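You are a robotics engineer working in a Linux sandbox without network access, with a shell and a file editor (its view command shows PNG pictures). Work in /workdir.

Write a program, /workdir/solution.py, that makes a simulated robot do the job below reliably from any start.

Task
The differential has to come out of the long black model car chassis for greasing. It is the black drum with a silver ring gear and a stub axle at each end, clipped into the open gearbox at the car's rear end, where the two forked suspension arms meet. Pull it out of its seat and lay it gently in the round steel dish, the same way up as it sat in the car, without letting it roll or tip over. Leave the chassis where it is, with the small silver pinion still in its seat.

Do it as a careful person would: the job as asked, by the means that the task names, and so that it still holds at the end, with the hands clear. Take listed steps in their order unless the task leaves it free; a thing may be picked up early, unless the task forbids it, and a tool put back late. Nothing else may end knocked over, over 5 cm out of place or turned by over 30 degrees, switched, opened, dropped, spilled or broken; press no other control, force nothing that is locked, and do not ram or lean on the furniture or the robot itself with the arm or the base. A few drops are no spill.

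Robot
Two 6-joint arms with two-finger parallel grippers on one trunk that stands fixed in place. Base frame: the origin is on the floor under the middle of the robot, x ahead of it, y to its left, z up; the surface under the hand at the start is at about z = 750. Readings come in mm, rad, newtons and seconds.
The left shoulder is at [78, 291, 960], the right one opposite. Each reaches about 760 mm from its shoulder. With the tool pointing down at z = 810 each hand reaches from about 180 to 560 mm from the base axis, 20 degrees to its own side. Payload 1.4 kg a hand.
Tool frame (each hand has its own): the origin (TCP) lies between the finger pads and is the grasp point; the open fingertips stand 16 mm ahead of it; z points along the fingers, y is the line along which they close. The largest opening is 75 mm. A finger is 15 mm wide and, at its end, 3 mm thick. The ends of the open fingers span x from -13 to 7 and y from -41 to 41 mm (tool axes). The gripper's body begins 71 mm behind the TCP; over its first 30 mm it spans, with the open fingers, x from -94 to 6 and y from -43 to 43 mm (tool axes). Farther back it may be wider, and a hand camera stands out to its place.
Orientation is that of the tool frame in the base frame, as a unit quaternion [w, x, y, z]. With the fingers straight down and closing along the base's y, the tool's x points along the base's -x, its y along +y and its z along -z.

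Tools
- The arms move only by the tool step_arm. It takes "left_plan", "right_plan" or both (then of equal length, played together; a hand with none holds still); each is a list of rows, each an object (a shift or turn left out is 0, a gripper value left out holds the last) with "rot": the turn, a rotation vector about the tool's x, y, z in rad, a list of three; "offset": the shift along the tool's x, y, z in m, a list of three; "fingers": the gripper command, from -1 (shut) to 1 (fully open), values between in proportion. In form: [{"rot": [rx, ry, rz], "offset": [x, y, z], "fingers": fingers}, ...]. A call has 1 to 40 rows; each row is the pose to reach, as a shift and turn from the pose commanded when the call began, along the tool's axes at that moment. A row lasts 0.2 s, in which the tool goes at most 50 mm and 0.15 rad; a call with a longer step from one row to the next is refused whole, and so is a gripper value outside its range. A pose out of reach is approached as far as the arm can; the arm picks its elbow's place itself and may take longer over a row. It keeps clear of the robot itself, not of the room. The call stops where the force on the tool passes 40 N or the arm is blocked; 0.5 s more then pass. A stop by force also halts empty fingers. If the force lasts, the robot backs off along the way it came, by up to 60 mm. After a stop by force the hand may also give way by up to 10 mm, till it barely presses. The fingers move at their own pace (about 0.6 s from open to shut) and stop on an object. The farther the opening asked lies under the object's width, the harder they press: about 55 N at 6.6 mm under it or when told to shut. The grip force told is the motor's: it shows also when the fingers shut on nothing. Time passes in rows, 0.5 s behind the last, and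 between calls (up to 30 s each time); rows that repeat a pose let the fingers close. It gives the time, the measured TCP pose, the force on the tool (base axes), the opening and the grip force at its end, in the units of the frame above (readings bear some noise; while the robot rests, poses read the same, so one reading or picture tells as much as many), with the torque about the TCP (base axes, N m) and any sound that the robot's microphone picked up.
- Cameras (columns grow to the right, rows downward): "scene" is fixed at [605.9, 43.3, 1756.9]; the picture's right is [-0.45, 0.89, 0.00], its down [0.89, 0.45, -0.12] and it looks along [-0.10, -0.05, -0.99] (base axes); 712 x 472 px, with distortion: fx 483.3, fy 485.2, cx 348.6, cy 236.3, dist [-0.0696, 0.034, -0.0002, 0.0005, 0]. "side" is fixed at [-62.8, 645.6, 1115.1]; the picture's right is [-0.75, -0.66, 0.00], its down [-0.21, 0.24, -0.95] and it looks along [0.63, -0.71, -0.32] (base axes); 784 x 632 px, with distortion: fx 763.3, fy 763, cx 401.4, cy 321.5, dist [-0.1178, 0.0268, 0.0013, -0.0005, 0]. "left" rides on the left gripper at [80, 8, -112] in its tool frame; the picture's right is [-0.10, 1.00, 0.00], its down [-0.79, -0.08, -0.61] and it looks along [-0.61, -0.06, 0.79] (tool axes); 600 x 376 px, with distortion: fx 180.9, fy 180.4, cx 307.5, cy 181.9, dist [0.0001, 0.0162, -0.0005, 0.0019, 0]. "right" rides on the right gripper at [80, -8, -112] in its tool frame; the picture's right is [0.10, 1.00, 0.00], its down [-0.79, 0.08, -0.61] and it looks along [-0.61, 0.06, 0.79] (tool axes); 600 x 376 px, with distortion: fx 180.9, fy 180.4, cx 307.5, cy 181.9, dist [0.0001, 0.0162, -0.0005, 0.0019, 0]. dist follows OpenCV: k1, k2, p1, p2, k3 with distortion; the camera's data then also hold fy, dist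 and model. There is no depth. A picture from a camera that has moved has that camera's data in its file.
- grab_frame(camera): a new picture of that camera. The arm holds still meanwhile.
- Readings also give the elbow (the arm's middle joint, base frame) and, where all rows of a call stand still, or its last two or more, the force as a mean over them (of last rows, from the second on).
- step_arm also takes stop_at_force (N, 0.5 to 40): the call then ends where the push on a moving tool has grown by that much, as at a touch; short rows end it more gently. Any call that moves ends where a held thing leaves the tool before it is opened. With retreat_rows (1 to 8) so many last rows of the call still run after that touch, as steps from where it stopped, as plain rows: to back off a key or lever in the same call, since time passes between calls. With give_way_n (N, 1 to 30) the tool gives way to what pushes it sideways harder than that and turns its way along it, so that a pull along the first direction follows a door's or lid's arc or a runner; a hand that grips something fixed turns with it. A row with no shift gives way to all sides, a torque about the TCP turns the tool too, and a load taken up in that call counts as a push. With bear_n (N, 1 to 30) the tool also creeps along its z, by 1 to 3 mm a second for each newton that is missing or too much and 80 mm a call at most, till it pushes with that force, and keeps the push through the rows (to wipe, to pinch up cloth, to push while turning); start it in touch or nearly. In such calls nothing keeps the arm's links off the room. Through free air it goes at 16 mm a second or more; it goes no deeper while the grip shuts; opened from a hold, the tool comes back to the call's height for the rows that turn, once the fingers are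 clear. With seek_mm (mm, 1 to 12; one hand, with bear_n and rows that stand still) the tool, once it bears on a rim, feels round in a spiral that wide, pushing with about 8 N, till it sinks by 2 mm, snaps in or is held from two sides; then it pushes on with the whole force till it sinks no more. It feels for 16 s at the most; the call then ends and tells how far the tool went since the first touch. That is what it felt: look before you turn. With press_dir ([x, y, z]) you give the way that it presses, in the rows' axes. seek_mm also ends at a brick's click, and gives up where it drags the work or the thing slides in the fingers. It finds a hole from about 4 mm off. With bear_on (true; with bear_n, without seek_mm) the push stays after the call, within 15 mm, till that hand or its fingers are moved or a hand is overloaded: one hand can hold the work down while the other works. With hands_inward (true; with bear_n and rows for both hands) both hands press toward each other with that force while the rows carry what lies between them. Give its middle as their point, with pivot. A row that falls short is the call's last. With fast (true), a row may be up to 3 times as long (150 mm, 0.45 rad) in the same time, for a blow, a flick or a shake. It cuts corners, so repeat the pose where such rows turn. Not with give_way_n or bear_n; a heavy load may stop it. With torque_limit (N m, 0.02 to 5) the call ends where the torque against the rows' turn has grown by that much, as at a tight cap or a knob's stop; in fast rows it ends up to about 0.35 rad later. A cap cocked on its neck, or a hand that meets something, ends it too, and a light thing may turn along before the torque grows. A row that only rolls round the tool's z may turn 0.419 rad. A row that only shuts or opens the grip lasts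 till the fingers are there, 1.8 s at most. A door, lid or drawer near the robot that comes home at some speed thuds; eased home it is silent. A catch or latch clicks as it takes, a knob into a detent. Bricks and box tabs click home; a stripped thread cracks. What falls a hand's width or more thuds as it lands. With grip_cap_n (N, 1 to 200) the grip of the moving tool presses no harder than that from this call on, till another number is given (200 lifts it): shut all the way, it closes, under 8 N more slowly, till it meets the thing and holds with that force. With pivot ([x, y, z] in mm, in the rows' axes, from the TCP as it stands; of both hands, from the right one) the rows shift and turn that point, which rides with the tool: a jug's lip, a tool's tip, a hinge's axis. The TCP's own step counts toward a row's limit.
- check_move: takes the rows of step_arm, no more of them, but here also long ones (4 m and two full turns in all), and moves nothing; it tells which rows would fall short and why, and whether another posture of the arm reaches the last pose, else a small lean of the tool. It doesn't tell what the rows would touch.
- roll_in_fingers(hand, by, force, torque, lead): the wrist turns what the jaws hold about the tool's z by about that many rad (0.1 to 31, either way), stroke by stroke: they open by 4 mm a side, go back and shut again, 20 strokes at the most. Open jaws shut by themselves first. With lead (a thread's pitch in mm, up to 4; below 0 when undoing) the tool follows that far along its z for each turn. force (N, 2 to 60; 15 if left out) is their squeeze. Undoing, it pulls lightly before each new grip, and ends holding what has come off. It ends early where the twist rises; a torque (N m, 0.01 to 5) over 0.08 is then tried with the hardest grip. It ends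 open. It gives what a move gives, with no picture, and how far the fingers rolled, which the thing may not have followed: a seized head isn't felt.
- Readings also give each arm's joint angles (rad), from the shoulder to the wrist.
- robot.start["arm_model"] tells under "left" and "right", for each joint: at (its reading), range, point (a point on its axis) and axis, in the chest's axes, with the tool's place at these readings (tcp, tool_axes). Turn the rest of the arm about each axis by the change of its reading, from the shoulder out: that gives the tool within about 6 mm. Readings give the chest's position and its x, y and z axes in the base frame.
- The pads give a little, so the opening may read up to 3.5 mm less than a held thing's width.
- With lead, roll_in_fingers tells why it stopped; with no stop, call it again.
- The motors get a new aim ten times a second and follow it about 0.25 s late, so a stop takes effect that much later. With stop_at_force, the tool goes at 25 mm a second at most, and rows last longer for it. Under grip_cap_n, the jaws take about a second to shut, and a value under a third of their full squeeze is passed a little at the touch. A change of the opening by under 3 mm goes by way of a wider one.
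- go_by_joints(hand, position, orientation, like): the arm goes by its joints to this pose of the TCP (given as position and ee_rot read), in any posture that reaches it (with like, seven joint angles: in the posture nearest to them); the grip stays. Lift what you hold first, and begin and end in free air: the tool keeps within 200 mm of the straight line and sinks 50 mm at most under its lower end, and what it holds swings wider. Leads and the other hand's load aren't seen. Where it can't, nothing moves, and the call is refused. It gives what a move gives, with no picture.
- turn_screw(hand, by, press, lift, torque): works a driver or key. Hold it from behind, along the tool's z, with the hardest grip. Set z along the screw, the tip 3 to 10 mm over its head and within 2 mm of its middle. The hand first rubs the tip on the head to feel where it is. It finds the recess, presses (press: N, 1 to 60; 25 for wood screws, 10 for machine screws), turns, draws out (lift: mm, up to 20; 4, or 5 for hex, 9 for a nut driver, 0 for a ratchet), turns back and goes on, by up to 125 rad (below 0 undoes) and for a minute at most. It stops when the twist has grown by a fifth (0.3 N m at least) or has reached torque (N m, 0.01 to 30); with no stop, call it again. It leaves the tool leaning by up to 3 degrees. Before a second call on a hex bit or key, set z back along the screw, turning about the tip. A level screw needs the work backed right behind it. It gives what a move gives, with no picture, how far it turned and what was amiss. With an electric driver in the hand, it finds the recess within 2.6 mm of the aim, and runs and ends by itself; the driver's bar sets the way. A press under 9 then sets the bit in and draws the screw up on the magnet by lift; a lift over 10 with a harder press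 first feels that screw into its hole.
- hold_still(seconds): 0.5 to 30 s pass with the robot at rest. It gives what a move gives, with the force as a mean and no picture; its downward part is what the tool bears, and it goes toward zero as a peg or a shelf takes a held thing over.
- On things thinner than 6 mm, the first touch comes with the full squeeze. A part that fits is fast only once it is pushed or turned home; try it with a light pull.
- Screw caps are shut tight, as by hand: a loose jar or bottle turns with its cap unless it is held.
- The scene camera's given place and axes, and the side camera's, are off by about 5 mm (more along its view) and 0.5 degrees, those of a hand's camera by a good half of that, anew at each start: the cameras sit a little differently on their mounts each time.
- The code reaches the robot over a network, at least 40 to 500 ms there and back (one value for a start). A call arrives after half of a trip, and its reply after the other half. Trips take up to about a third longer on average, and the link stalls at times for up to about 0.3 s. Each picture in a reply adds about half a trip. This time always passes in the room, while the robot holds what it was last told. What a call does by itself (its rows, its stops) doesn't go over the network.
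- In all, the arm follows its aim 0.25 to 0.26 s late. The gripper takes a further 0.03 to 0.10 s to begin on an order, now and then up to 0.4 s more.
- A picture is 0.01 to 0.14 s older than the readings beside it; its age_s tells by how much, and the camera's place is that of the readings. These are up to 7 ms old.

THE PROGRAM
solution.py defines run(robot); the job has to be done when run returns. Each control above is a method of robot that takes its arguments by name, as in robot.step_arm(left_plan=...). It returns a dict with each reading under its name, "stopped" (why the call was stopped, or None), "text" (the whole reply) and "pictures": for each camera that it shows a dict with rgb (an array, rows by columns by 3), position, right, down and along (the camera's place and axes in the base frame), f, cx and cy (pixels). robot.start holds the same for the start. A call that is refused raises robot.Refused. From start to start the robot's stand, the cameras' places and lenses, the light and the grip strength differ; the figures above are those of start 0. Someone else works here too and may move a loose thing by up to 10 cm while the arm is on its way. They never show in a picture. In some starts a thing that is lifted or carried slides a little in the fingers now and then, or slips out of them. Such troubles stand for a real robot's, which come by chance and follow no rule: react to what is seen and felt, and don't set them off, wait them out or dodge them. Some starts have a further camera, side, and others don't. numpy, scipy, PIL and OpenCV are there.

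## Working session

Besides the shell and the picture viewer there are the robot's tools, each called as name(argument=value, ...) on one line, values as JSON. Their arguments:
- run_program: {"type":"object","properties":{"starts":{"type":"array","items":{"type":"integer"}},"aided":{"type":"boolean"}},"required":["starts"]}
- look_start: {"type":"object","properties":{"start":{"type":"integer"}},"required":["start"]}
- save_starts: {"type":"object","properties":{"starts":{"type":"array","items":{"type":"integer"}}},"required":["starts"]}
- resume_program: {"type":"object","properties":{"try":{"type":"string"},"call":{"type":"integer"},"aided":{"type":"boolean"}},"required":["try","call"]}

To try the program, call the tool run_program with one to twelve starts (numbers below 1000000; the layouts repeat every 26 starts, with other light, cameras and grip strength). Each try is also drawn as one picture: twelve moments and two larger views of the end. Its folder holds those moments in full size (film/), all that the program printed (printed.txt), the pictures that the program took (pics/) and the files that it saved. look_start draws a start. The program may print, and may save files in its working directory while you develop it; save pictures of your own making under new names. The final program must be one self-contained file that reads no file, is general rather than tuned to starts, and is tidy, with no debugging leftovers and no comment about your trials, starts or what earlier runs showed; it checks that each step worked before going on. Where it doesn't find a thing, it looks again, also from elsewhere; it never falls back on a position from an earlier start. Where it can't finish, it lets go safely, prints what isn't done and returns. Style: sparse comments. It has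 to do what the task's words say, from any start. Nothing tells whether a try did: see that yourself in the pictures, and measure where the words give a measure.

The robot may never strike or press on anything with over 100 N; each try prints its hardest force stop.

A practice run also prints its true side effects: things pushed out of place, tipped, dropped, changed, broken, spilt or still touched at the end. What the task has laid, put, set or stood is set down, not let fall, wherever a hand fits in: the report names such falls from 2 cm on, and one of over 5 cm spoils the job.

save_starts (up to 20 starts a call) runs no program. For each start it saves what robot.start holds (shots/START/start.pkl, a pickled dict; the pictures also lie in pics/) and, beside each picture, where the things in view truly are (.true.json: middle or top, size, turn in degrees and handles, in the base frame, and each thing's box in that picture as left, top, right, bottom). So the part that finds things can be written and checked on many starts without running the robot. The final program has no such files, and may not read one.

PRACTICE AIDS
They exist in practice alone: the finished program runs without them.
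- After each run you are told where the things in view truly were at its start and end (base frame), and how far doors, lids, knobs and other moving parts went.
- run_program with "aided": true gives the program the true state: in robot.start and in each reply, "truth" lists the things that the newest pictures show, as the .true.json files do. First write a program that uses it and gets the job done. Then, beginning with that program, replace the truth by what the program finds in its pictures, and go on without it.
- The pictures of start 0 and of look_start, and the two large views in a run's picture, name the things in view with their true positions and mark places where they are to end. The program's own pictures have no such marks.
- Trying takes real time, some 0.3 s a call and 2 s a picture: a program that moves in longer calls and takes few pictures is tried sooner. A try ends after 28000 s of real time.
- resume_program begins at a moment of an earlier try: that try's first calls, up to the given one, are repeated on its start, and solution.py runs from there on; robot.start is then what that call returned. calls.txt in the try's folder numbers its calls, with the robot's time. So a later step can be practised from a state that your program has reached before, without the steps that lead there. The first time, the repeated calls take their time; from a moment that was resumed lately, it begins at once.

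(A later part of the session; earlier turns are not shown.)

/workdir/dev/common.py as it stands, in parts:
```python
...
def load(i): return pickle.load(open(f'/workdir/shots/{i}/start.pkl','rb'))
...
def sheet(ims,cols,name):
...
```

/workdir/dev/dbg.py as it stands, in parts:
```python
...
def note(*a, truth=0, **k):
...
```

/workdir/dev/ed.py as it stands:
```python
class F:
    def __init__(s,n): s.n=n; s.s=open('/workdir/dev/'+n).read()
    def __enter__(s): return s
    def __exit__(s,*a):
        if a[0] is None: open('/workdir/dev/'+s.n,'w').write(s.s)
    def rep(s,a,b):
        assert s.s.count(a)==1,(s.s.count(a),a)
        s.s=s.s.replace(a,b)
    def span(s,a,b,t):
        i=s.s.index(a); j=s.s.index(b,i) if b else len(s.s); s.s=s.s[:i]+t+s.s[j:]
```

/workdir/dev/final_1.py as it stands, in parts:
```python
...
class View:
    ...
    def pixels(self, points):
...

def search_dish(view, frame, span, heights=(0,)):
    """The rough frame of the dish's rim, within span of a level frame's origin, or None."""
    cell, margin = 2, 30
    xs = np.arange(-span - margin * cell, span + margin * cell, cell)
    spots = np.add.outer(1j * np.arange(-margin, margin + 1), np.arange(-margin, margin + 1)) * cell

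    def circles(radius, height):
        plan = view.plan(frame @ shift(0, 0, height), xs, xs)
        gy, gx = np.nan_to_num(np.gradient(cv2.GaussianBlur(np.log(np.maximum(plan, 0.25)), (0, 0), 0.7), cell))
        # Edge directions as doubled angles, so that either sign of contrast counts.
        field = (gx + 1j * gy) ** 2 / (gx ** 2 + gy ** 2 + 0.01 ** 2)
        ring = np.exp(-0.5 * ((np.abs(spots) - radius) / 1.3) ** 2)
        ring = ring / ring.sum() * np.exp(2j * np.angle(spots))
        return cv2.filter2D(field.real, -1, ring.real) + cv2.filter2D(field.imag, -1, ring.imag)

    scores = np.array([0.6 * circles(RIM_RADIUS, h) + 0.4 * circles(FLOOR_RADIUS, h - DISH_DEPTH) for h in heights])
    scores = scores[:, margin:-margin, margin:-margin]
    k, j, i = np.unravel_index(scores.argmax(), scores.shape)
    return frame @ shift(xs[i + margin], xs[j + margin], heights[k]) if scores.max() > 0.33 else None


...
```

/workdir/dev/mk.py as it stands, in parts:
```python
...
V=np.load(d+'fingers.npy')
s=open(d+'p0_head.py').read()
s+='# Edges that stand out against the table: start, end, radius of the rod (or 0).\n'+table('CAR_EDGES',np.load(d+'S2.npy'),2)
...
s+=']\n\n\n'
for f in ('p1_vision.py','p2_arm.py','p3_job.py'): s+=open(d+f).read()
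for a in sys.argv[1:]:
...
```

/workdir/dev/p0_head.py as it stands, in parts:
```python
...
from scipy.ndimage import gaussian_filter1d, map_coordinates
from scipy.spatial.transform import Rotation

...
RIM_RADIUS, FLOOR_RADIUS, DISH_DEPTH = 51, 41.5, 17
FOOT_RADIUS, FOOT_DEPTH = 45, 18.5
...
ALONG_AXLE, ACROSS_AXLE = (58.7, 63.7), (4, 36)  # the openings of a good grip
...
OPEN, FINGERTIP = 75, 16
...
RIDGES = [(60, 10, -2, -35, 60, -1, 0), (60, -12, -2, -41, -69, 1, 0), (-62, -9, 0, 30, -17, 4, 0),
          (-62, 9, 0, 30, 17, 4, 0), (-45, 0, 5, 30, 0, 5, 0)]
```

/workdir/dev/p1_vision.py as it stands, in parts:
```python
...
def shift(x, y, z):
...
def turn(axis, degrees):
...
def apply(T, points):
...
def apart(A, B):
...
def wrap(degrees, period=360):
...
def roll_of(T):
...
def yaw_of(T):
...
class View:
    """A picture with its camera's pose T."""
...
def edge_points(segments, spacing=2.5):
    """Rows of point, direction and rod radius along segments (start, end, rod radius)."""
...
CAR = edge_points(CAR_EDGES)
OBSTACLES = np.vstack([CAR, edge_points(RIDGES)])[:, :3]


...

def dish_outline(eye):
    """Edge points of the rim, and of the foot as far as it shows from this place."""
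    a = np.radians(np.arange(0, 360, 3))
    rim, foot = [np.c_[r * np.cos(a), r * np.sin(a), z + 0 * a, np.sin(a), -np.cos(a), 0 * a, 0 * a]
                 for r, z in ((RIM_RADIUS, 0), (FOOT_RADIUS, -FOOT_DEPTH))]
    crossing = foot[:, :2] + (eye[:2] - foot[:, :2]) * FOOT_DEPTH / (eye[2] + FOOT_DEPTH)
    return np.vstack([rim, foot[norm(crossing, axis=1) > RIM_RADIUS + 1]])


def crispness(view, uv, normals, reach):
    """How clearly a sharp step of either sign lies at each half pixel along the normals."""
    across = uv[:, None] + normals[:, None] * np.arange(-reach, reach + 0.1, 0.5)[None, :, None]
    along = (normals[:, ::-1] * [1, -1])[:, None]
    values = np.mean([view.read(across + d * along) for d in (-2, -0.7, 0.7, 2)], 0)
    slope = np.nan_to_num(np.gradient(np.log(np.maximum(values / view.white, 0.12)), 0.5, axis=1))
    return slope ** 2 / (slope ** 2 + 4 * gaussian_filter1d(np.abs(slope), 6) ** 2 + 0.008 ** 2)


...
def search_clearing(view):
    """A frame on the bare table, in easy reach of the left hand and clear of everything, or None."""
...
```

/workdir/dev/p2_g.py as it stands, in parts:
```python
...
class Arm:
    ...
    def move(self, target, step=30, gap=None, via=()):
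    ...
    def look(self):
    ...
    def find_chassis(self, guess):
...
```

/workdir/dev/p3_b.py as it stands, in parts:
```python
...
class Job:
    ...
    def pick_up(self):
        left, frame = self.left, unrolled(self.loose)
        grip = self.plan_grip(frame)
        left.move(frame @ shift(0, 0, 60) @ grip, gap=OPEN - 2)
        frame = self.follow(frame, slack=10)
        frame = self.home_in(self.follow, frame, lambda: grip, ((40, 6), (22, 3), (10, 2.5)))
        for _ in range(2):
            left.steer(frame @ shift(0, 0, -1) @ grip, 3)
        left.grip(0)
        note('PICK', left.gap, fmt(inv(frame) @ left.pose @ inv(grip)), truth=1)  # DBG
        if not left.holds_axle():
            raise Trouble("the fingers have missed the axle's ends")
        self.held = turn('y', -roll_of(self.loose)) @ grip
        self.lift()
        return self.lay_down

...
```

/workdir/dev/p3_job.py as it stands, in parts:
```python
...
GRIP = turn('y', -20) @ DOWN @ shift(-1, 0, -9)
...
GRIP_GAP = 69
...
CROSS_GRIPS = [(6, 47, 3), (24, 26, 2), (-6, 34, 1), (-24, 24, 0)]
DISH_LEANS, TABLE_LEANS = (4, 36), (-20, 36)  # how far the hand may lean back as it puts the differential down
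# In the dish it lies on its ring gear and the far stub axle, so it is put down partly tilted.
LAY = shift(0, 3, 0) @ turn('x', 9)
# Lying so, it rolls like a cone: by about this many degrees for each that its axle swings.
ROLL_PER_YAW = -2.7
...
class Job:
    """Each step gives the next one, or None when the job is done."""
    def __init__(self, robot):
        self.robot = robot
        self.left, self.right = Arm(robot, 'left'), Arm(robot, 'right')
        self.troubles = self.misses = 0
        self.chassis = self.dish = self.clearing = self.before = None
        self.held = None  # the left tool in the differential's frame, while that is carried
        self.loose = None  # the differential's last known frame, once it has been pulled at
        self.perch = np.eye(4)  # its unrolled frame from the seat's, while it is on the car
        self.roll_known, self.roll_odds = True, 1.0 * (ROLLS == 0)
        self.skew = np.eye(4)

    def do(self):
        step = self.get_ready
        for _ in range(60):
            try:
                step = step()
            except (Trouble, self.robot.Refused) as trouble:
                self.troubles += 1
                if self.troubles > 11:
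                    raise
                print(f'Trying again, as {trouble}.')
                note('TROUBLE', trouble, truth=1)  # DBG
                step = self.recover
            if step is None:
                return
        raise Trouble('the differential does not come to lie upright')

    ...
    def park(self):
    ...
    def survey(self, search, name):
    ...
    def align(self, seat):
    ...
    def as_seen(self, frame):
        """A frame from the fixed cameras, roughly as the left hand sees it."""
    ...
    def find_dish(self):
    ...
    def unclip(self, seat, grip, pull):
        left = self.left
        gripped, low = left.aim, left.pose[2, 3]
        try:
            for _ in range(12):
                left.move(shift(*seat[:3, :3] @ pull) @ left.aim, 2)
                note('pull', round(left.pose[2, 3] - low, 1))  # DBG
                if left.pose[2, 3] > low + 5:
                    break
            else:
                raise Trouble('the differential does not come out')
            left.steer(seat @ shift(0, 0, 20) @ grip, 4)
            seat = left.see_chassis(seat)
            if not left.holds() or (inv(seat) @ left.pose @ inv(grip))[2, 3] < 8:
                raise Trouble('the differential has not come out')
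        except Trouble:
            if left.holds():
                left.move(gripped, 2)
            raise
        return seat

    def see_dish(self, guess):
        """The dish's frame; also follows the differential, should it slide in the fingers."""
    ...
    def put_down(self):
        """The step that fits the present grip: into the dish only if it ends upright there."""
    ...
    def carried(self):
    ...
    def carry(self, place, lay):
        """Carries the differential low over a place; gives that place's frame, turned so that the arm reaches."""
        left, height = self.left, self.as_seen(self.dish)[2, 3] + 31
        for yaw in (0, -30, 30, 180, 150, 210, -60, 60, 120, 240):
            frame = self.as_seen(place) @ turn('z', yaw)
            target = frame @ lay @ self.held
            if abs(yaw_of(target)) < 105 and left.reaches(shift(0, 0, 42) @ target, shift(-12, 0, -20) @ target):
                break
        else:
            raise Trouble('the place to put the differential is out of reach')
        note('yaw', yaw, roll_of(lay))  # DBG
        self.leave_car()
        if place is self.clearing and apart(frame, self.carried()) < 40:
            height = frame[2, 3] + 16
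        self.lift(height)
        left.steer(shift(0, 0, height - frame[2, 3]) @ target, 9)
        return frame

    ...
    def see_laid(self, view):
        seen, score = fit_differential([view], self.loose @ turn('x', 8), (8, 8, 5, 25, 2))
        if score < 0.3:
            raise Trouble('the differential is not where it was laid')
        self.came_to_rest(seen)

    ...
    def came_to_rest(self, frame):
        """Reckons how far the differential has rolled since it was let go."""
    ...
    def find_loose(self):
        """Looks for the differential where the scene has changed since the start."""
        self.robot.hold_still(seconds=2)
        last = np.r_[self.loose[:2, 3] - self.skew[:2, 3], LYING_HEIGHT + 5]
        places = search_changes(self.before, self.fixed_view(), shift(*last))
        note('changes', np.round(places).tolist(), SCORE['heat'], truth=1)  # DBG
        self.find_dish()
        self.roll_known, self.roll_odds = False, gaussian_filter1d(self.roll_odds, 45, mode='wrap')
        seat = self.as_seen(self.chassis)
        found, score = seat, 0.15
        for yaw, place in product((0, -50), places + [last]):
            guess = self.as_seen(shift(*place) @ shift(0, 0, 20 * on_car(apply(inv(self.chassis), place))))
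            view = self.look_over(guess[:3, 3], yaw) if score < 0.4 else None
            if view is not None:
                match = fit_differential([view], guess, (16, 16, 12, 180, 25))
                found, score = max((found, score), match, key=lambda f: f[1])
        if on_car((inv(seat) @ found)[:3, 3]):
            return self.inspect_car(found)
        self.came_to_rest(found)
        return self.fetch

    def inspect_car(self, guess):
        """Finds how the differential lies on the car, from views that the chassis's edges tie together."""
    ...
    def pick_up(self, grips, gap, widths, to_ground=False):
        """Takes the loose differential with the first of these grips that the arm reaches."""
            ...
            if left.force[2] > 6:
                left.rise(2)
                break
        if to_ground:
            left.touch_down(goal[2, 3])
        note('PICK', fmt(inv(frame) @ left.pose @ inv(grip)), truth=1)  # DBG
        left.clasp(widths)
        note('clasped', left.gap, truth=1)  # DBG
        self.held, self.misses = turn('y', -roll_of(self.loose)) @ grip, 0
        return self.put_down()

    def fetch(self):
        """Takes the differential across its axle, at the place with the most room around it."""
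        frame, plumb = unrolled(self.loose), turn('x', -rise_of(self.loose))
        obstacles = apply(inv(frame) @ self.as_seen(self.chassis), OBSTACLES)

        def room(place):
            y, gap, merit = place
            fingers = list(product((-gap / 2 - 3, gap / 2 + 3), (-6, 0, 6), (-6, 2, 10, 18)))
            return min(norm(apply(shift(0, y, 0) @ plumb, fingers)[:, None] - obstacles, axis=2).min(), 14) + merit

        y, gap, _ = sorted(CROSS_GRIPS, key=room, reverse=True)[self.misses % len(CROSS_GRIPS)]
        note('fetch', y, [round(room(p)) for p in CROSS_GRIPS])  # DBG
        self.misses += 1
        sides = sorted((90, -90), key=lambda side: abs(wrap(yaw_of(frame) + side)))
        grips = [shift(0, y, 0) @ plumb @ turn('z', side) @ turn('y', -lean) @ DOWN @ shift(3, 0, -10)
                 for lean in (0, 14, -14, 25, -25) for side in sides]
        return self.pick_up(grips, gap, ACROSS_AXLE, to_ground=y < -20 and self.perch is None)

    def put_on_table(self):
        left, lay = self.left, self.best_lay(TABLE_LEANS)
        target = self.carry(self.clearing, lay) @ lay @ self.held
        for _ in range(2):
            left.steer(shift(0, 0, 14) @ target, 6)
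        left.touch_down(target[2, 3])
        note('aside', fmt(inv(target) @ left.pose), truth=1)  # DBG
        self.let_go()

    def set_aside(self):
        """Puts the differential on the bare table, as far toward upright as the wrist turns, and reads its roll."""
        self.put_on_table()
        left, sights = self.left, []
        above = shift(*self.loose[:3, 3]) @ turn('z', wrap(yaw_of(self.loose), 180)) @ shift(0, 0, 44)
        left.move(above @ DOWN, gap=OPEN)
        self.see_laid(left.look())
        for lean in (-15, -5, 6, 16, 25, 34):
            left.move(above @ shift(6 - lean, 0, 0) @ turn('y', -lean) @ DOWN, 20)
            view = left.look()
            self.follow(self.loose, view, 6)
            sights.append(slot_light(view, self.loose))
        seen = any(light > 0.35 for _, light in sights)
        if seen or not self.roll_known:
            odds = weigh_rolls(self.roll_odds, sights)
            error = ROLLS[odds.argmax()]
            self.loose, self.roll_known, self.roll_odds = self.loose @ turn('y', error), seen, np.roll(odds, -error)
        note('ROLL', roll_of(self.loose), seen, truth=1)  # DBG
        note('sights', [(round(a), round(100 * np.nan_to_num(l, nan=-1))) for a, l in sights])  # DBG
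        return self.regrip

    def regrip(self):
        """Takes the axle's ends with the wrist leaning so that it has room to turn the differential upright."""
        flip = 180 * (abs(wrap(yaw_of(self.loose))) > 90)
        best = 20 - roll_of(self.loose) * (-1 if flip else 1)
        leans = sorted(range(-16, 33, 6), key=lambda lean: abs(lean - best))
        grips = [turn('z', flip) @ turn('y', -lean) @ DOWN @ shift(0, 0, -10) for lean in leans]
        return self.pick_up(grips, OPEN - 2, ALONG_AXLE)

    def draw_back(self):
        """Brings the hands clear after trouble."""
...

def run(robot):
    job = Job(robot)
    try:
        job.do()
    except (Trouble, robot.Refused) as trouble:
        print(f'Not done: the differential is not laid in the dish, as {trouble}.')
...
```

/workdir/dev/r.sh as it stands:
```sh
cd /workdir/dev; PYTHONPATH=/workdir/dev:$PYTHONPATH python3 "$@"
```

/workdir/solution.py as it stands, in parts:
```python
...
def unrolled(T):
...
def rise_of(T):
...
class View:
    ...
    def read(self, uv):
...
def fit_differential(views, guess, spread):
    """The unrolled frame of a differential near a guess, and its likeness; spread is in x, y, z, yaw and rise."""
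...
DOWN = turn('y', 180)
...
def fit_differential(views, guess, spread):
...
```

```bash
cd /workdir/runs/048_start215; ls pics | grep png | tr '\n' ' ' | cut -c1-3000; cat > /tmp/sheet.py <<'E'
import sys,cv2,numpy as np,glob,re
run=sys.argv[1]; lo,hi=float(sys.argv[2]),float(sys.argv[3])
calls=[l.split() for l in open(f'/workdir/runs/{run}/calls.txt')]
g=[float(c[1]) for c in calls if c[3]=='grab_frame']
fs=sorted(glob.glob(f'/workdir/runs/{run}/pics/*.png'))
fs=[f for f in fs if not f.split('/')[-1].startswith('000_')]
print(len(g),len(fs))
ims=[]
step=int(sys.argv[4]) if len(sys.argv)>4 else 1
for t,f in zip(g,fs):
    if lo<=t<=hi and 'left' in f:
        im=cv2.imread(f)[20:340,140:480]
        im=cv2.resize(im,(300,282))
        cv2.putText(im,str(t),(4,16),0,0.55,(0,255,255),2); ims.append(im)
ims=ims[::step][:20]
while len(ims)%5: ims.append(0*ims[0])
cv2.imwrite('/tmp/sheet.png',np.vstack([np.hstack(ims[i:i+5]) for i in range(0,len(ims),5)]))
E
python3 /tmp/sheet.py 048_start215 670 850
```

```text
000_left.png 000_right.png 000_scene.png 000_side.png 002_left.png 005_right.png 006_scene.png 007_scene.png 008_scene.png 009_scene.png 011_right.png 014_right.png 016_right.png 020_left.png 023_left.png 025_left.png 027_left.png 030_left.png 032_left.png 034_left.png 035_scene.png 037_right.png 039_right.png 049_left.png 054_left.png 071_scene.png 072_scene.png 075_left.png 079_left.png 081_left.png 084_left.png 086_left.png 123_left.png 126_left.png 128_left.png 130_left.png 132_left.png 135_left.png 137_left.png 140_left.png 142_left.png 145_left.png 147_left.png 175_left.png 178_left.png 180_left.png 182_left.png 184_left.png 186_left.png 188_left.png 192_left.png 194_left.png 196_left.png 198_left.png 228_left.png 230_left.png 232_left.png 234_left.png 237_left.png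 239_left.png 241_left.png 244_left.png 246_left.png 248_left.png 250_left.png 253_left.png 267_scene.png 268_scene.png 271_left.png 274_left.png 276_left.png 278_left.png 280_left.png 282_left.png 297_scene.png 298_scene.png 301_left.png 304_left.png 306_left.png 308_left.png 310_left.png 312_left.png 339_left.png 341_left.png 343_left.png 346_left.png 348_left.png 350_left.png 352_left.png 355_left.png 357_left.png 359_left.png 361_left.png 387_left.png 389_left.png 391_left.png 393_left.png 395_left.png 397_left.png 399_left.png 402_left.png 404_left.png 406_left.png 409_left.png 432_left.png 434_left.png 436_left.png 438_left.png 440_left.png 442_left.png 444_left.png 447_left.png 449_left.png 451_left.png 454_left.png 468_scene.png 469_scene.png 472_left.png 475_left.png 477_left.png 479_left.png 481_left.png 483_left.png 509_left.png 511_left.png 513_left.png 516_left.png 518_left.png 520_left.png 522_left.png 525_left.png 527_left.png 529_left.png 531_left.png 548_scene.png 549_scene.png 552_left.png 555_left.png 557_left.png 559_left.png 561_left.png 573_scene.png 574_scene.png 577_left.png 580_left.png 582_left.png 584_left.png 586_left.png 598_scene.png 599_scene.png 602_left.png 605_left.png 608_left.png 610_left.png 612_left.png 614_left.png 616_left.png 636_scene.png 637_scene.png 640_left.png 643_left.png 645_left.png 647_left.png 649_left.png 661_scene.png 662_scene.png 665_left.png 668_left.png 670_left.png 672_left.png 674_left.png 676_left.png 706_left.png 708_left.png 710_left.png 712_left.png 714_left.png 716_left.png 718_left.png 721_left.png 723_left.png 725_left.png 727_left.png 729_left.png 757_left.png 759_left.png 761_left.png 763_left.png 765_left.png 767_left.png 769_left.png 772_left.png 775_left.png 777_left.png 779_left.png 781_left.png 807_left.png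 809_left.png 811_left.png 813_left.png 816_left.png 818_left.png 820_left.png 823_left.png 825_left.png 827_left.png 829_left.png 831_left.png 844_scene.png 
205 205
```

View /tmp/sheet.png

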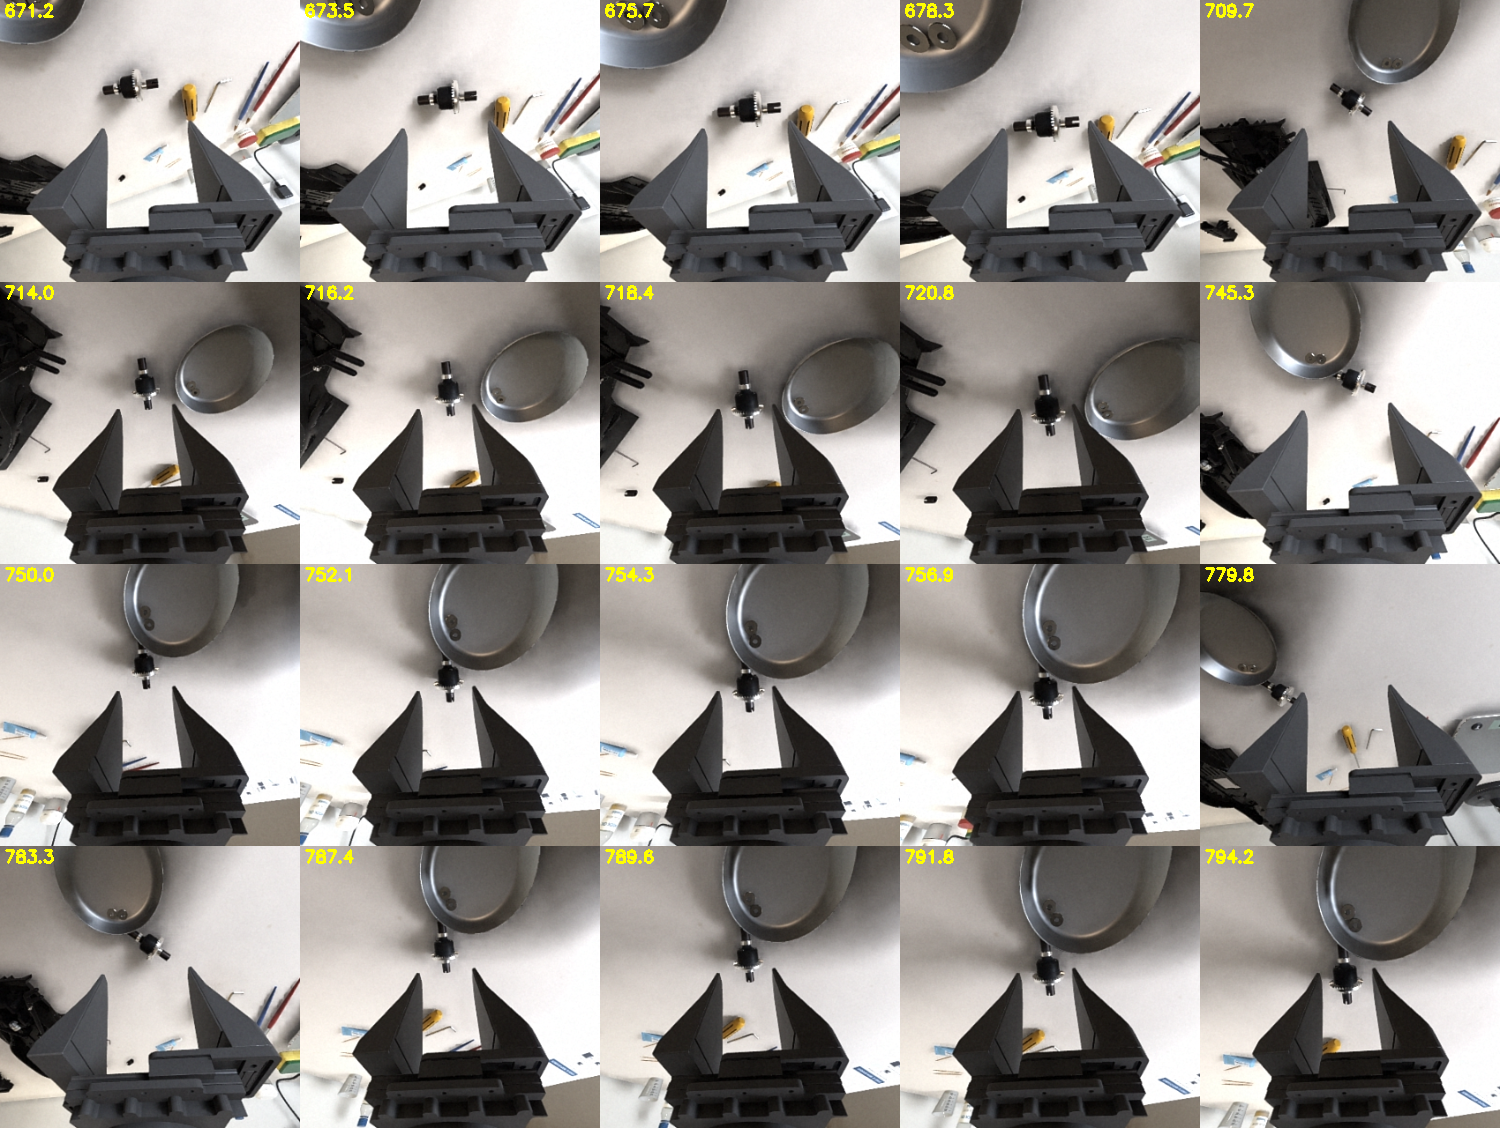

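```bash
cat > /tmp/e.py <<'E'
from ed import F
with F('p1_vision.py') as f:
    f.rep("""OBSTACLES = np.vstack([CAR, edge_points(RIDGES)])[:, :3]
""","""CAR_POINTS = np.vstack([CAR, edge_points(RIDGES)])[:, :3]
""")
    f.span("def dish_outline(eye):","def crispness",'''def circle_points(radius, z):
    a = np.radians(np.arange(0, 360, 3))
    return np.c_[radius * np.cos(a), radius * np.sin(a), z + 0 * a, np.sin(a), -np.cos(a), 0 * a, 0 * a]


RIM, FOOT = circle_points(RIM_RADIUS, 0), circle_points(FOOT_RADIUS, -FOOT_DEPTH)


def dish_outline(eye):
    """Edge points of the rim, and of the foot as far as it shows from this place."""
    crossing = FOOT[:, :2] + (eye[:2] - FOOT[:, :2]) * FOOT_DEPTH / (eye[2] + FOOT_DEPTH)
    return np.vstack([RIM, FOOT[norm(crossing, axis=1) > RIM_RADIUS + 1]])


''')
with F('p3_job.py') as f:
    f.rep("""        self.troubles = self.misses = 0
""","""        self.troubles = self.misses = 0  # since the differential was last picked up
""")
    f.rep("for _ in range(60):","for _ in range(150):")
    f.rep("(0, -30, 30, 180, 150, 210, -60, 60, 120, 240)","(0, -30, 30, 180, 150, 210, -60, 60, 120, 240, -90, 90)")
    f.rep("""        self.came_to_rest(found)
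        return self.fetch
""","""        self.came_to_rest(found)
        handy = apart(found, self.as_seen(self.clearing)) < 35 and abs(wrap(yaw_of(found), 180)) < 35
        return self.read_roll if handy and self.troubles < 2 else self.fetch
""")
    f.rep("""        self.held, self.misses = turn('y', -roll_of(self.loose)) @ grip, 0
        return self.put_down()
""","""        self.held = turn('y', -roll_of(self.loose)) @ grip
        self.troubles = self.misses = 0
""")
    f.rep("""        obstacles = apply(inv(frame) @ self.as_seen(self.chassis), OBSTACLES)
""","""        dish = self.as_seen(self.dish)
        if self.perch is None and apart(dish, frame) < 110:
            with suppress(Trouble):
                dish = self.left.see_dish(self.left.look(), dish)
        obstacles = np.vstack([apply(self.as_seen(self.chassis), CAR_POINTS), apply(dish, RIM[:, :3])])
""")
    f.rep("""            fingers = list(product((-gap / 2 - 3, gap / 2 + 3), (-6, 0, 6), (-6, 2, 10, 18)))
            return min(norm(apply(shift(0, y, 0) @ plumb, fingers)[:, None] - obstacles, axis=2).min(), 14) + merit
""","""            fingers = list(product((-gap / 2 - 3, gap / 2 + 3), (-6, 0, 6), (-6, 2, 10, 18)))
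            return min(cdist(apply(frame @ shift(0, y, 0) @ plumb, fingers), obstacles).min(), 14) + merit
""")
    f.rep("""        return self.pick_up(grips, gap, ACROSS_AXLE, to_ground=y < -20 and self.perch is None)
""","""        self.pick_up(grips, gap, ACROSS_AXLE, to_ground=y < -20 and self.perch is None)
        if self.perch is None and apart(dish, frame) > RIM_RADIUS:
            self.slide_free(frame, obstacles)
        return self.put_down()

    def slide_free(self, frame, obstacles):
        \"\"\"Slides the differential over the table, out from under a rim or an arm that lifting it would hook.\"\"\"
        axle = apply(frame, [(0, y, 0) for y in range(-30, 31, 5)])[:, :2]

        def room(slide):
            return np.mean([min(cdist(axle + share * slide, obstacles[:, :2]).min(), 20) for share in (0.3, 0.6, 1)])

        slide = max(circle_points(22, 0)[:, :2], key=room)
        note('slide', slide.round(), room(0 * slide), room(slide), truth=1)  # DBG
        if room(0 * slide) < min(14, room(slide) - 3):
            self.left.move(shift(*slide, 3) @ self.left.aim, 3)
            note('slid', truth=1)  # DBG
""")
    f.rep('''        """Puts the differential on the bare table, as far toward upright as the wrist turns, and reads its roll."""
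        self.put_on_table()
        left, sights = self.left, []
''','''        """Puts the differential on the bare table, as far toward upright as the wrist turns."""
        self.put_on_table()
        return self.read_roll

    def read_roll(self):
        """Finds which way up the differential lies, from the angle at which the table shows through its slot."""
        left, sights = self.left, []
''')
    f.rep("""        return self.pick_up(grips, OPEN - 2, ALONG_AXLE)
""","""        self.pick_up(grips, OPEN - 2, ALONG_AXLE)
        return self.put_down()
""")
with F('p0_head.py') as f:
    f.rep("from scipy.spatial.transform","from scipy.spatial.distance import cdist\nfrom scipy.spatial.transform")
with F('dbg.py') as f:
    f.s+='''
RESUME = globals().get('RESUME', None)
if RESUME:
    import json
    def _pic(p):
        d = json.load(open(p + '.json')); d['rgb'] = cv2.imread(p + '.png')[..., ::-1].copy(); return d
    _pull = Job.pull_out
    def pull_out(self):
        global RESUME
        if not RESUME: return _pull(self)
        run, x, y = RESUME; RESUME = None
        self.before = View(_pic('/workdir/runs/%s/pics/006_scene' % run))
        self.clearing = search_clearing(self.before)
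        self.find_dish()
        self.chassis = rough = self.survey(search_chassis, 'chassis')
        self.left.move(rough @ shift(0, 0, 77) @ GRIP, gap=GRIP_GAP)
        self.align(self.left.find_chassis(rough))
        self.park()
        self.loose, self.perch = shift(x, y, 764), None
        return self.find_loose
    Job.pull_out = pull_out
'''
E
bash /workdir/dev/r.sh /tmp/e.py; cd /workdir; grep -h " moved " runs/0[2-4]*/notes.txt | awk '$3>25' | wc -l; for f in runs/0[2-4]*/notes.txt; do awk -v f=$f '$2=="moved" && $3>25 {print f, $0}' $f; done | head -20; grep -l "has been moved" runs/*/printed.txt
```

```text
2
runs/047_start120/notes.txt 84.7 moved 97.91 
runs/047_start122/notes.txt 75.2 moved 104.57 
```

```bash
cat > /tmp/e.py <<'E'
from ed import F
with F('p3_job.py') as f:
    f.rep("""        left = self.left
        self.loose, self.held, self.perch = self.carried(), None, None
""","""        left, laid = self.left, self.carried()
        self.loose, self.held, self.perch = unrolled(laid) @ TIP @ turn('y', roll_of(laid)), None, None
""")
    f.rep("fit_differential([view], self.loose @ turn('x', 8), (8, 8, 5, 25, 2))","fit_differential([view], self.loose, (8, 8, 5, 25, 2))")
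    f.rep("""so it is put down partly tilted.
LAY = shift(0, 3, 0) @ turn('x', 9)
""","""so it is put down partly tilted and tips the rest.
LAY, TIP = shift(0, 3, 0) @ turn('x', 9), turn('x', 8)
""")
E
bash /workdir/dev/r.sh /tmp/e.py; cd /workdir/dev; python3 mk.py "RESUME=('048_start215',310,250)"; python3 -c "import ast;ast.parse(open('/workdir/solution.py').read())"; sed -n 520,526p ../runs/048_start215/calls.txt
```

```text
520 732.3 s step_arm
521 734.5 s step_arm
522 736.2 s step_arm
523 737.9 s step_arm
524 740.7 s hold_still
525 740.9 s grab_frame
526 741.3 s grab_frame
```

resume_program(try="048_start215", call=549, aided=true)

```text
start 215: the program crashed; ended at 776 s after 0 calls; force stops 0; side effects: differential tipped; parts dish was pushed out of place; picture: runs/050_start215/film.png
truly, at the start (base frame, mm): model car chassis middle [592.0, 20.0, 766.0], turned -90.0 degrees; steel parts dish middle [280.0, 200.0, 760.0], turned -90.0 degrees; right suspension arm middle [402.0, -29.0, 779.0], turned to -0.0 degrees (shut 0.0, open 22.0); differential middle [406.0, 22.0, 782.0], turned -90.0 degrees; crown gear middle [406.0, 25.0, 782.0], turned to -0.0 degrees (shut 0.0, open 360.0); pinion shaft middle [431.0, 21.0, 782.0], turned to -0.0 degrees (shut 0.0, open 360.0); pinion in its bearings middle [432.0, 21.0, 782.0], turned -90.0 degrees; drive shaft middle [478.0, -340.0, 753.0], turned -94.0 degrees; left suspension arm middle [403.0, 67.0, 777.0], turned to -0.0 degrees (shut 0.0, open 22.0); steel washer middle [277.0, 226.0, 755.0], turned -50.0 degrees; steel washer middle [298.0, 222.0, 755.0], turned -90.0 degrees; drive shaft middle [500.0, -340.0, 753.0], turned -84.0 degrees; wheel nut middle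 [415.0, -415.0, 780.0], turned -70.0 degrees; hub carrier middle [418.0, -414.0, 766.0], turned -70.0 degrees; model rear wing middle [590.0, -350.0, 781.0], turned -6.0 degrees; wheel nut middle [415.0, -460.0, 780.0], turned -120.0 degrees
truly, at the end (base frame, mm): model car chassis middle [592.0, 20.0, 766.0], turned -90.0 degrees; steel parts dish middle [244.0, 237.0, 760.0], turned -155.0 degrees; crown gear middle [317.0, 270.0, 765.0], turned to 1.2 degrees (shut 0.0, open 360.0); differential middle [316.0, 268.0, 764.0], turned -127.0 degrees; steel washer middle [278.0, 240.0, 755.0], turned -107.0 degrees; steel washer middle [275.0, 227.0, 755.0], turned -137.0 degrees; small screwdriver middle [486.0, 364.0, 758.0], turned 7.0 degrees; 3 mm silver hex key middle [462.0, 409.0, 751.0], turned -10.0 degrees; right suspension arm middle [402.0, -29.0, 779.0], turned to -0.0 degrees (shut 0.0, open 22.0); drive shaft middle [478.0, -340.0, 753.0], turned -94.0 degrees; hub carrier middle [418.0, -414.0, 766.0], turned -70.0 degrees; drive shaft middle [500.0, -340.0, 753.0], turned -84.0 degrees; pinion shaft middle [431.0, 21.0, 782.0], turned to 0.1 degrees (shut 0.0, open 360.0); pinion in its bearings middle [432.0, 21.0, 782.0], turned -90.0 degrees; white cap middle [560.0, 311.0, 758.0], turned 39.0 degrees; left suspension arm middle [403.0, 67.0, 777.0], turned to -0.0 degrees (shut 0.0, open 22.0)
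truly, parts that move: right suspension arm turns from 0 (shut) to 22 (open) degrees: -0 at the start, -0 to -0 on the way, -0 at the end; crown gear turns from 0 (shut) to 360 (open) degrees: -0 at the start, -0 to 1.2 on the way, 1.2 at the end; pinion shaft turns from 0 (shut) to 360 (open) degrees: -0 at the start, -0 to 0.2 on the way, 0.1 at the end; left suspension arm turns from 0 (shut) to 22 (open) degrees: -0 at the start, -0 to -0 on the way, -0 at the end
Traceback (most recent call last):
  File "solution.py", line 1220, in run
    try: _run(Spy(robot))
         ~~~~^^^^^^^^^^^^
  File "solution.py", line 1166, in run
    job = Job(robot)
  File "solution.py", line 645, in __init__
    self.left, self.right = Arm(robot, 'left'), Arm(robot, 'right')
                            ~~~^^^^^^^^^^^^^^^
  File "solution.py", line 479, in __init__
    self.told_mount = self.mount = inv(self.pose) @ View(robot.start['pictures'][side]).T
                                                         ~~~~~~~~~~~~~~~~~~~~~~~^^^^^^
KeyError: 'left'
```

```bash
cd /workdir/runs/048_start215; cat > /tmp/s2.py <<'E'
import cv2,numpy as np,glob,runpy,json
S=runpy.run_path('/workdir/dev/final_1.py')
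calls=[l.split() for l in open('calls.txt')]
g=[float(c[1]) for c in calls if c[3]=='grab_frame']
fs=[f for f in sorted(glob.glob('pics/*.png')) if not f.startswith('pics/000_')]
ims=[];last=-10
for t,f in zip(g,fs):
    if 'scene' in f and t-last>3:
        last=t
        d=json.load(open(f[:-4]+'.json')); im=cv2.imread(f); d['rgb']=im[...,::-1].copy()
        v=S['View'](d); D=S['search_dish'](v,S['shift'](430,150,770),330)
        print(t,None if D is None else D[:2,3])
        u=v.pixels(S['apply'](np.linalg.inv(v.T),[(320,200,760)]))[0].astype(int)
        c=cv2.resize(im[u[1]-75:u[1]+75,u[0]-85:u[0]+85],(340,300),interpolation=cv2.INTER_CUBIC)
        cv2.putText(c,str(t),(4,16),0,0.55,(0,255,255),2); ims.append(c)
while len(ims)%4: ims.append(0*ims[0])
cv2.imwrite('/tmp/sheet.png',np.vstack([np.hstack(ims[i:i+4]) for i in range(0,len(ims),4)]))
E
python3 /tmp/s2.py
```

```text
7.1 [276. 186.]
41.1 [276. 186.]
91.3 [278. 184.]
331.0 [276. 184.]
373.6 [276. 184.]
594.2 [274. 184.]
705.5 [250. 222.]
740.9 [248. 222.]
775.6 [238. 224.]
828.9 [240. 220.]
869.6 [242. 220.]
1103.5 [252. 216.]
```

View /tmp/sheet.png

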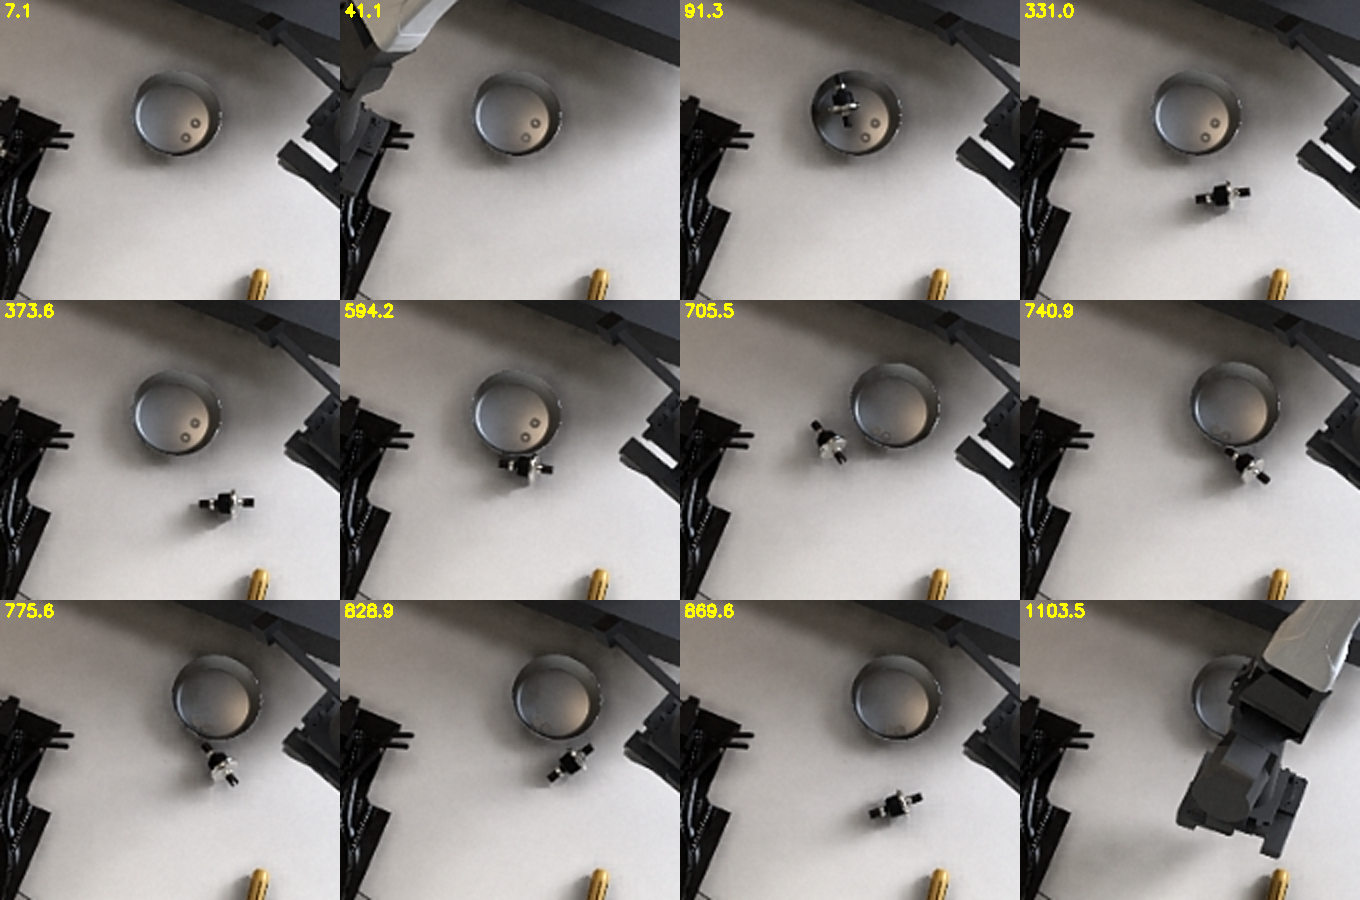

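```bash
cd /workdir/runs/048_start215; awk '$2>580 && $2<706' calls.txt | tr '\n' ';' | sed 's/ s step_arm/S/g; s/ s grab_frame/G/g; s/ s check_move/c/g; s/ s hold_still/H/g'; python3 /tmp/sheet.py 048_start215 560 712; python3 - <<'E'
import cv2
im=cv2.imread('/tmp/sheet.png'); cv2.imwrite('/tmp/sheet.png',cv2.resize(im,None,fx=0.85,fy=0.85,interpolation=cv2.INTER_AREA))
E
```

```text
417 581.1S;418 584.3S;419 586.5S;420 588.5S;421 591.1S;422 593.8H;423 594.2G;424 594.5G;425 594.9c;426 598.1S;427 598.3G;428 599.9c;429 603.2S;430 603.4G;431 605.4S;432 605.7G;433 607.7S;434 607.9G;435 609.6S;436 609.9G;437 612.0S;438 612.2G;439 614.7S;440 616.3S;441 618.2S;442 618.5c;443 620.9S;444 622.3S;445 625.0S;446 627.0S;447 628.5S;448 630.1S;449 631.7S;450 633.2S;451 634.8S;452 636.4S;453 637.9S;454 639.5S;455 641.0S;456 642.6S;457 644.1S;458 645.7S;459 647.6S;460 649.6S;461 651.2S;462 654.9S;463 655.2G;464 657.3S;465 657.6G;466 659.7S;467 660.0G;468 661.8S;469 662.0G;470 664.0S;471 664.3G;472 666.1S;473 666.4G;474 668.4S;475 668.6G;476 669.4c;477 671.0S;478 671.2G;479 673.2S;480 673.5G;481 675.5S;482 675.7G;483 678.1S;484 678.3G;485 680.7S;486 681.9S;487 683.0S;488 685.0S;489 685.3c;490 685.6c;491 685.8c;492 686.0c;493 688.4S;494 689.7S;495 693.7S;496 695.8S;497 697.6S;498 702.5S;499 705.3H;500 705.5G;501 705.9G;205 205
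```

View /tmp/sheet.png

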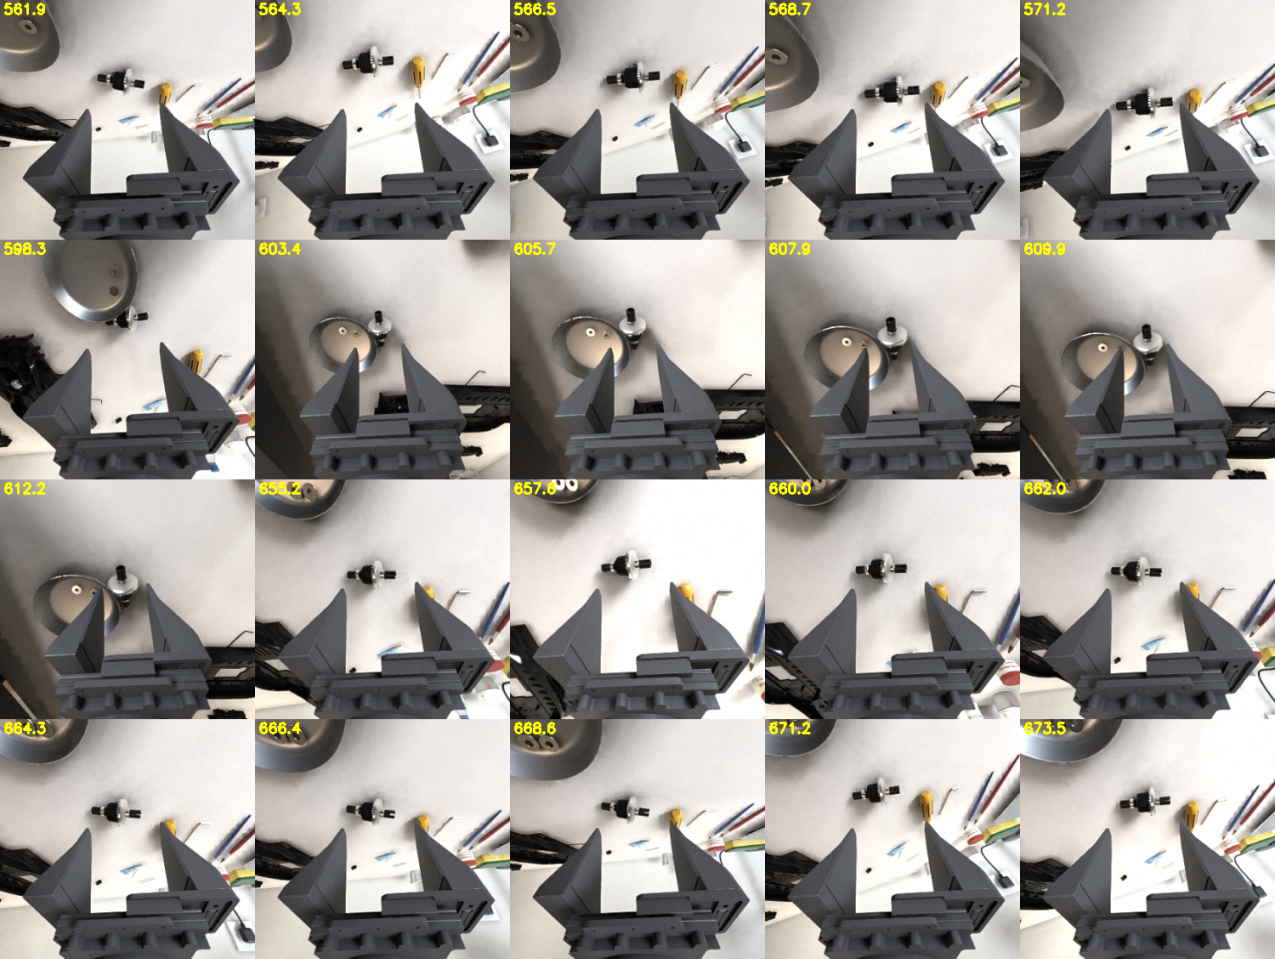

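```bash
cat > /tmp/e.py <<'E'
from ed import F
with F('p3_job.py') as f:
    f.span("    def fetch(self):","    def slide_free",'''    def cross_grips(self, y):
        """Grips across the axle at this place along it, the most upright first."""
        place = shift(0, y, 0) @ turn('x', -rise_of(self.loose))
        sides = sorted((90, -90), key=lambda side: abs(wrap(yaw_of(self.loose) + side)))
        return [place @ turn('z', side) @ turn('y', -lean) @ DOWN @ shift(3, 0, -10)
                for lean in (0, 14, -14, 25, -25) for side in sides]

    def end_grips(self):
        """Grips on the axle's ends, first those that leave the wrist room to turn the differential upright."""
        flip = 180 * (abs(wrap(yaw_of(self.loose))) > 90)
        best = 20 - roll_of(self.loose) * (-1 if flip else 1)
        leans = sorted(range(-16, 33, 6), key=lambda lean: abs(lean - best))
        return [turn('z', flip) @ turn('y', -lean) @ DOWN @ shift(0, 0, -10) for lean in leans]

    def fetch(self):
        """Takes the differential where the fingers have the most room, and never with the dish's wall between them."""
        frame, off_car = unrolled(self.loose), self.perch is None
        car, dish = apply(self.as_seen(self.chassis), CAR_POINTS), self.as_seen(self.dish)
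        if off_car and apart(dish, frame) < 120:
            with suppress(Trouble):
                dish = self.left.see_dish(self.left.look(), dish)
        rim = apply(dish, RIM[:, :3])
        holds = [(merit, self.cross_grips(y), gap, ACROSS_AXLE, off_car and y < -20) for y, gap, merit in CROSS_GRIPS]
        holds += [(0, self.end_grips(), OPEN - 2, ALONG_AXLE)] * off_car

        def room(hold):
            merit, grips, gap = hold[:3]
            fingers, swept = [apply(frame @ grips[0], list(product((-9, -3, 3), ys * (gap / 2 + 3), (-8, 0, 8, 16))))
                              for ys in (np.array([-1, 1]), np.linspace(-1, 1, 21))]
            to_rim = cdist(swept, rim).min()
            return min(cdist(fingers, car).min(), to_rim, 14) + merit if to_rim > 4 else to_rim - 5

        note('fetch', self.misses, [round(room(h)) for h in holds], (inv(dish) @ frame)[:3, 3].round())  # DBG
        holds = [hold for hold in holds if room(hold) > 0] or holds
        self.misses += 1
        self.pick_up(*sorted(holds, key=room, reverse=True)[(self.misses - 1) % len(holds)][1:])
        if off_car and apart(dish, frame) > RIM_RADIUS:
            self.slide_free(frame, np.vstack([car, rim]))
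        return self.put_down()

''')
    f.span("    def regrip(self):","    def draw_back",'''    def regrip(self):
        self.pick_up(self.end_grips(), OPEN - 2, ALONG_AXLE)
        return self.put_down()

''')
with F('dbg.py') as f:
    f.rep("""def run(robot):
    try:""","""def run(robot):
    if RESUME:
        robot.start['pictures'] = {c: robot.grab_frame(camera=c)['pictures'][c] for c in ('left', 'right', 'scene')}
        robot.start.setdefault('arm_model', pickle.load(open('/workdir/runs/049_start215/log.pkl', 'rb'))[0]['reply']['arm_model'])
    try:""")
E
bash /workdir/dev/r.sh /tmp/e.py; cd /workdir/dev; python3 mk.py "RESUME=('048_start215',335,235)"; python3 -c "import ast;ast.parse(open('/workdir/solution.py').read())"
cat > /workdir/dev/n3.sh <<'E'
for r in "$@"; do echo "== $r"; grep "DROP\|TROUBLE\|PERCH\|fetch\|clasped\|ROLL\| end \| !! \|slid\|laid\|moved" /workdir/runs/$r/notes.txt | grep -v "TROUBLE forced\|joint . at its end\|heard: pop" | sed 's/the commanded pose is now the measured one//; s,the left arm stopped in ,,; s,(left hand): the ,,' | cut -c1-130; done
E
```

```text
(no output)
```

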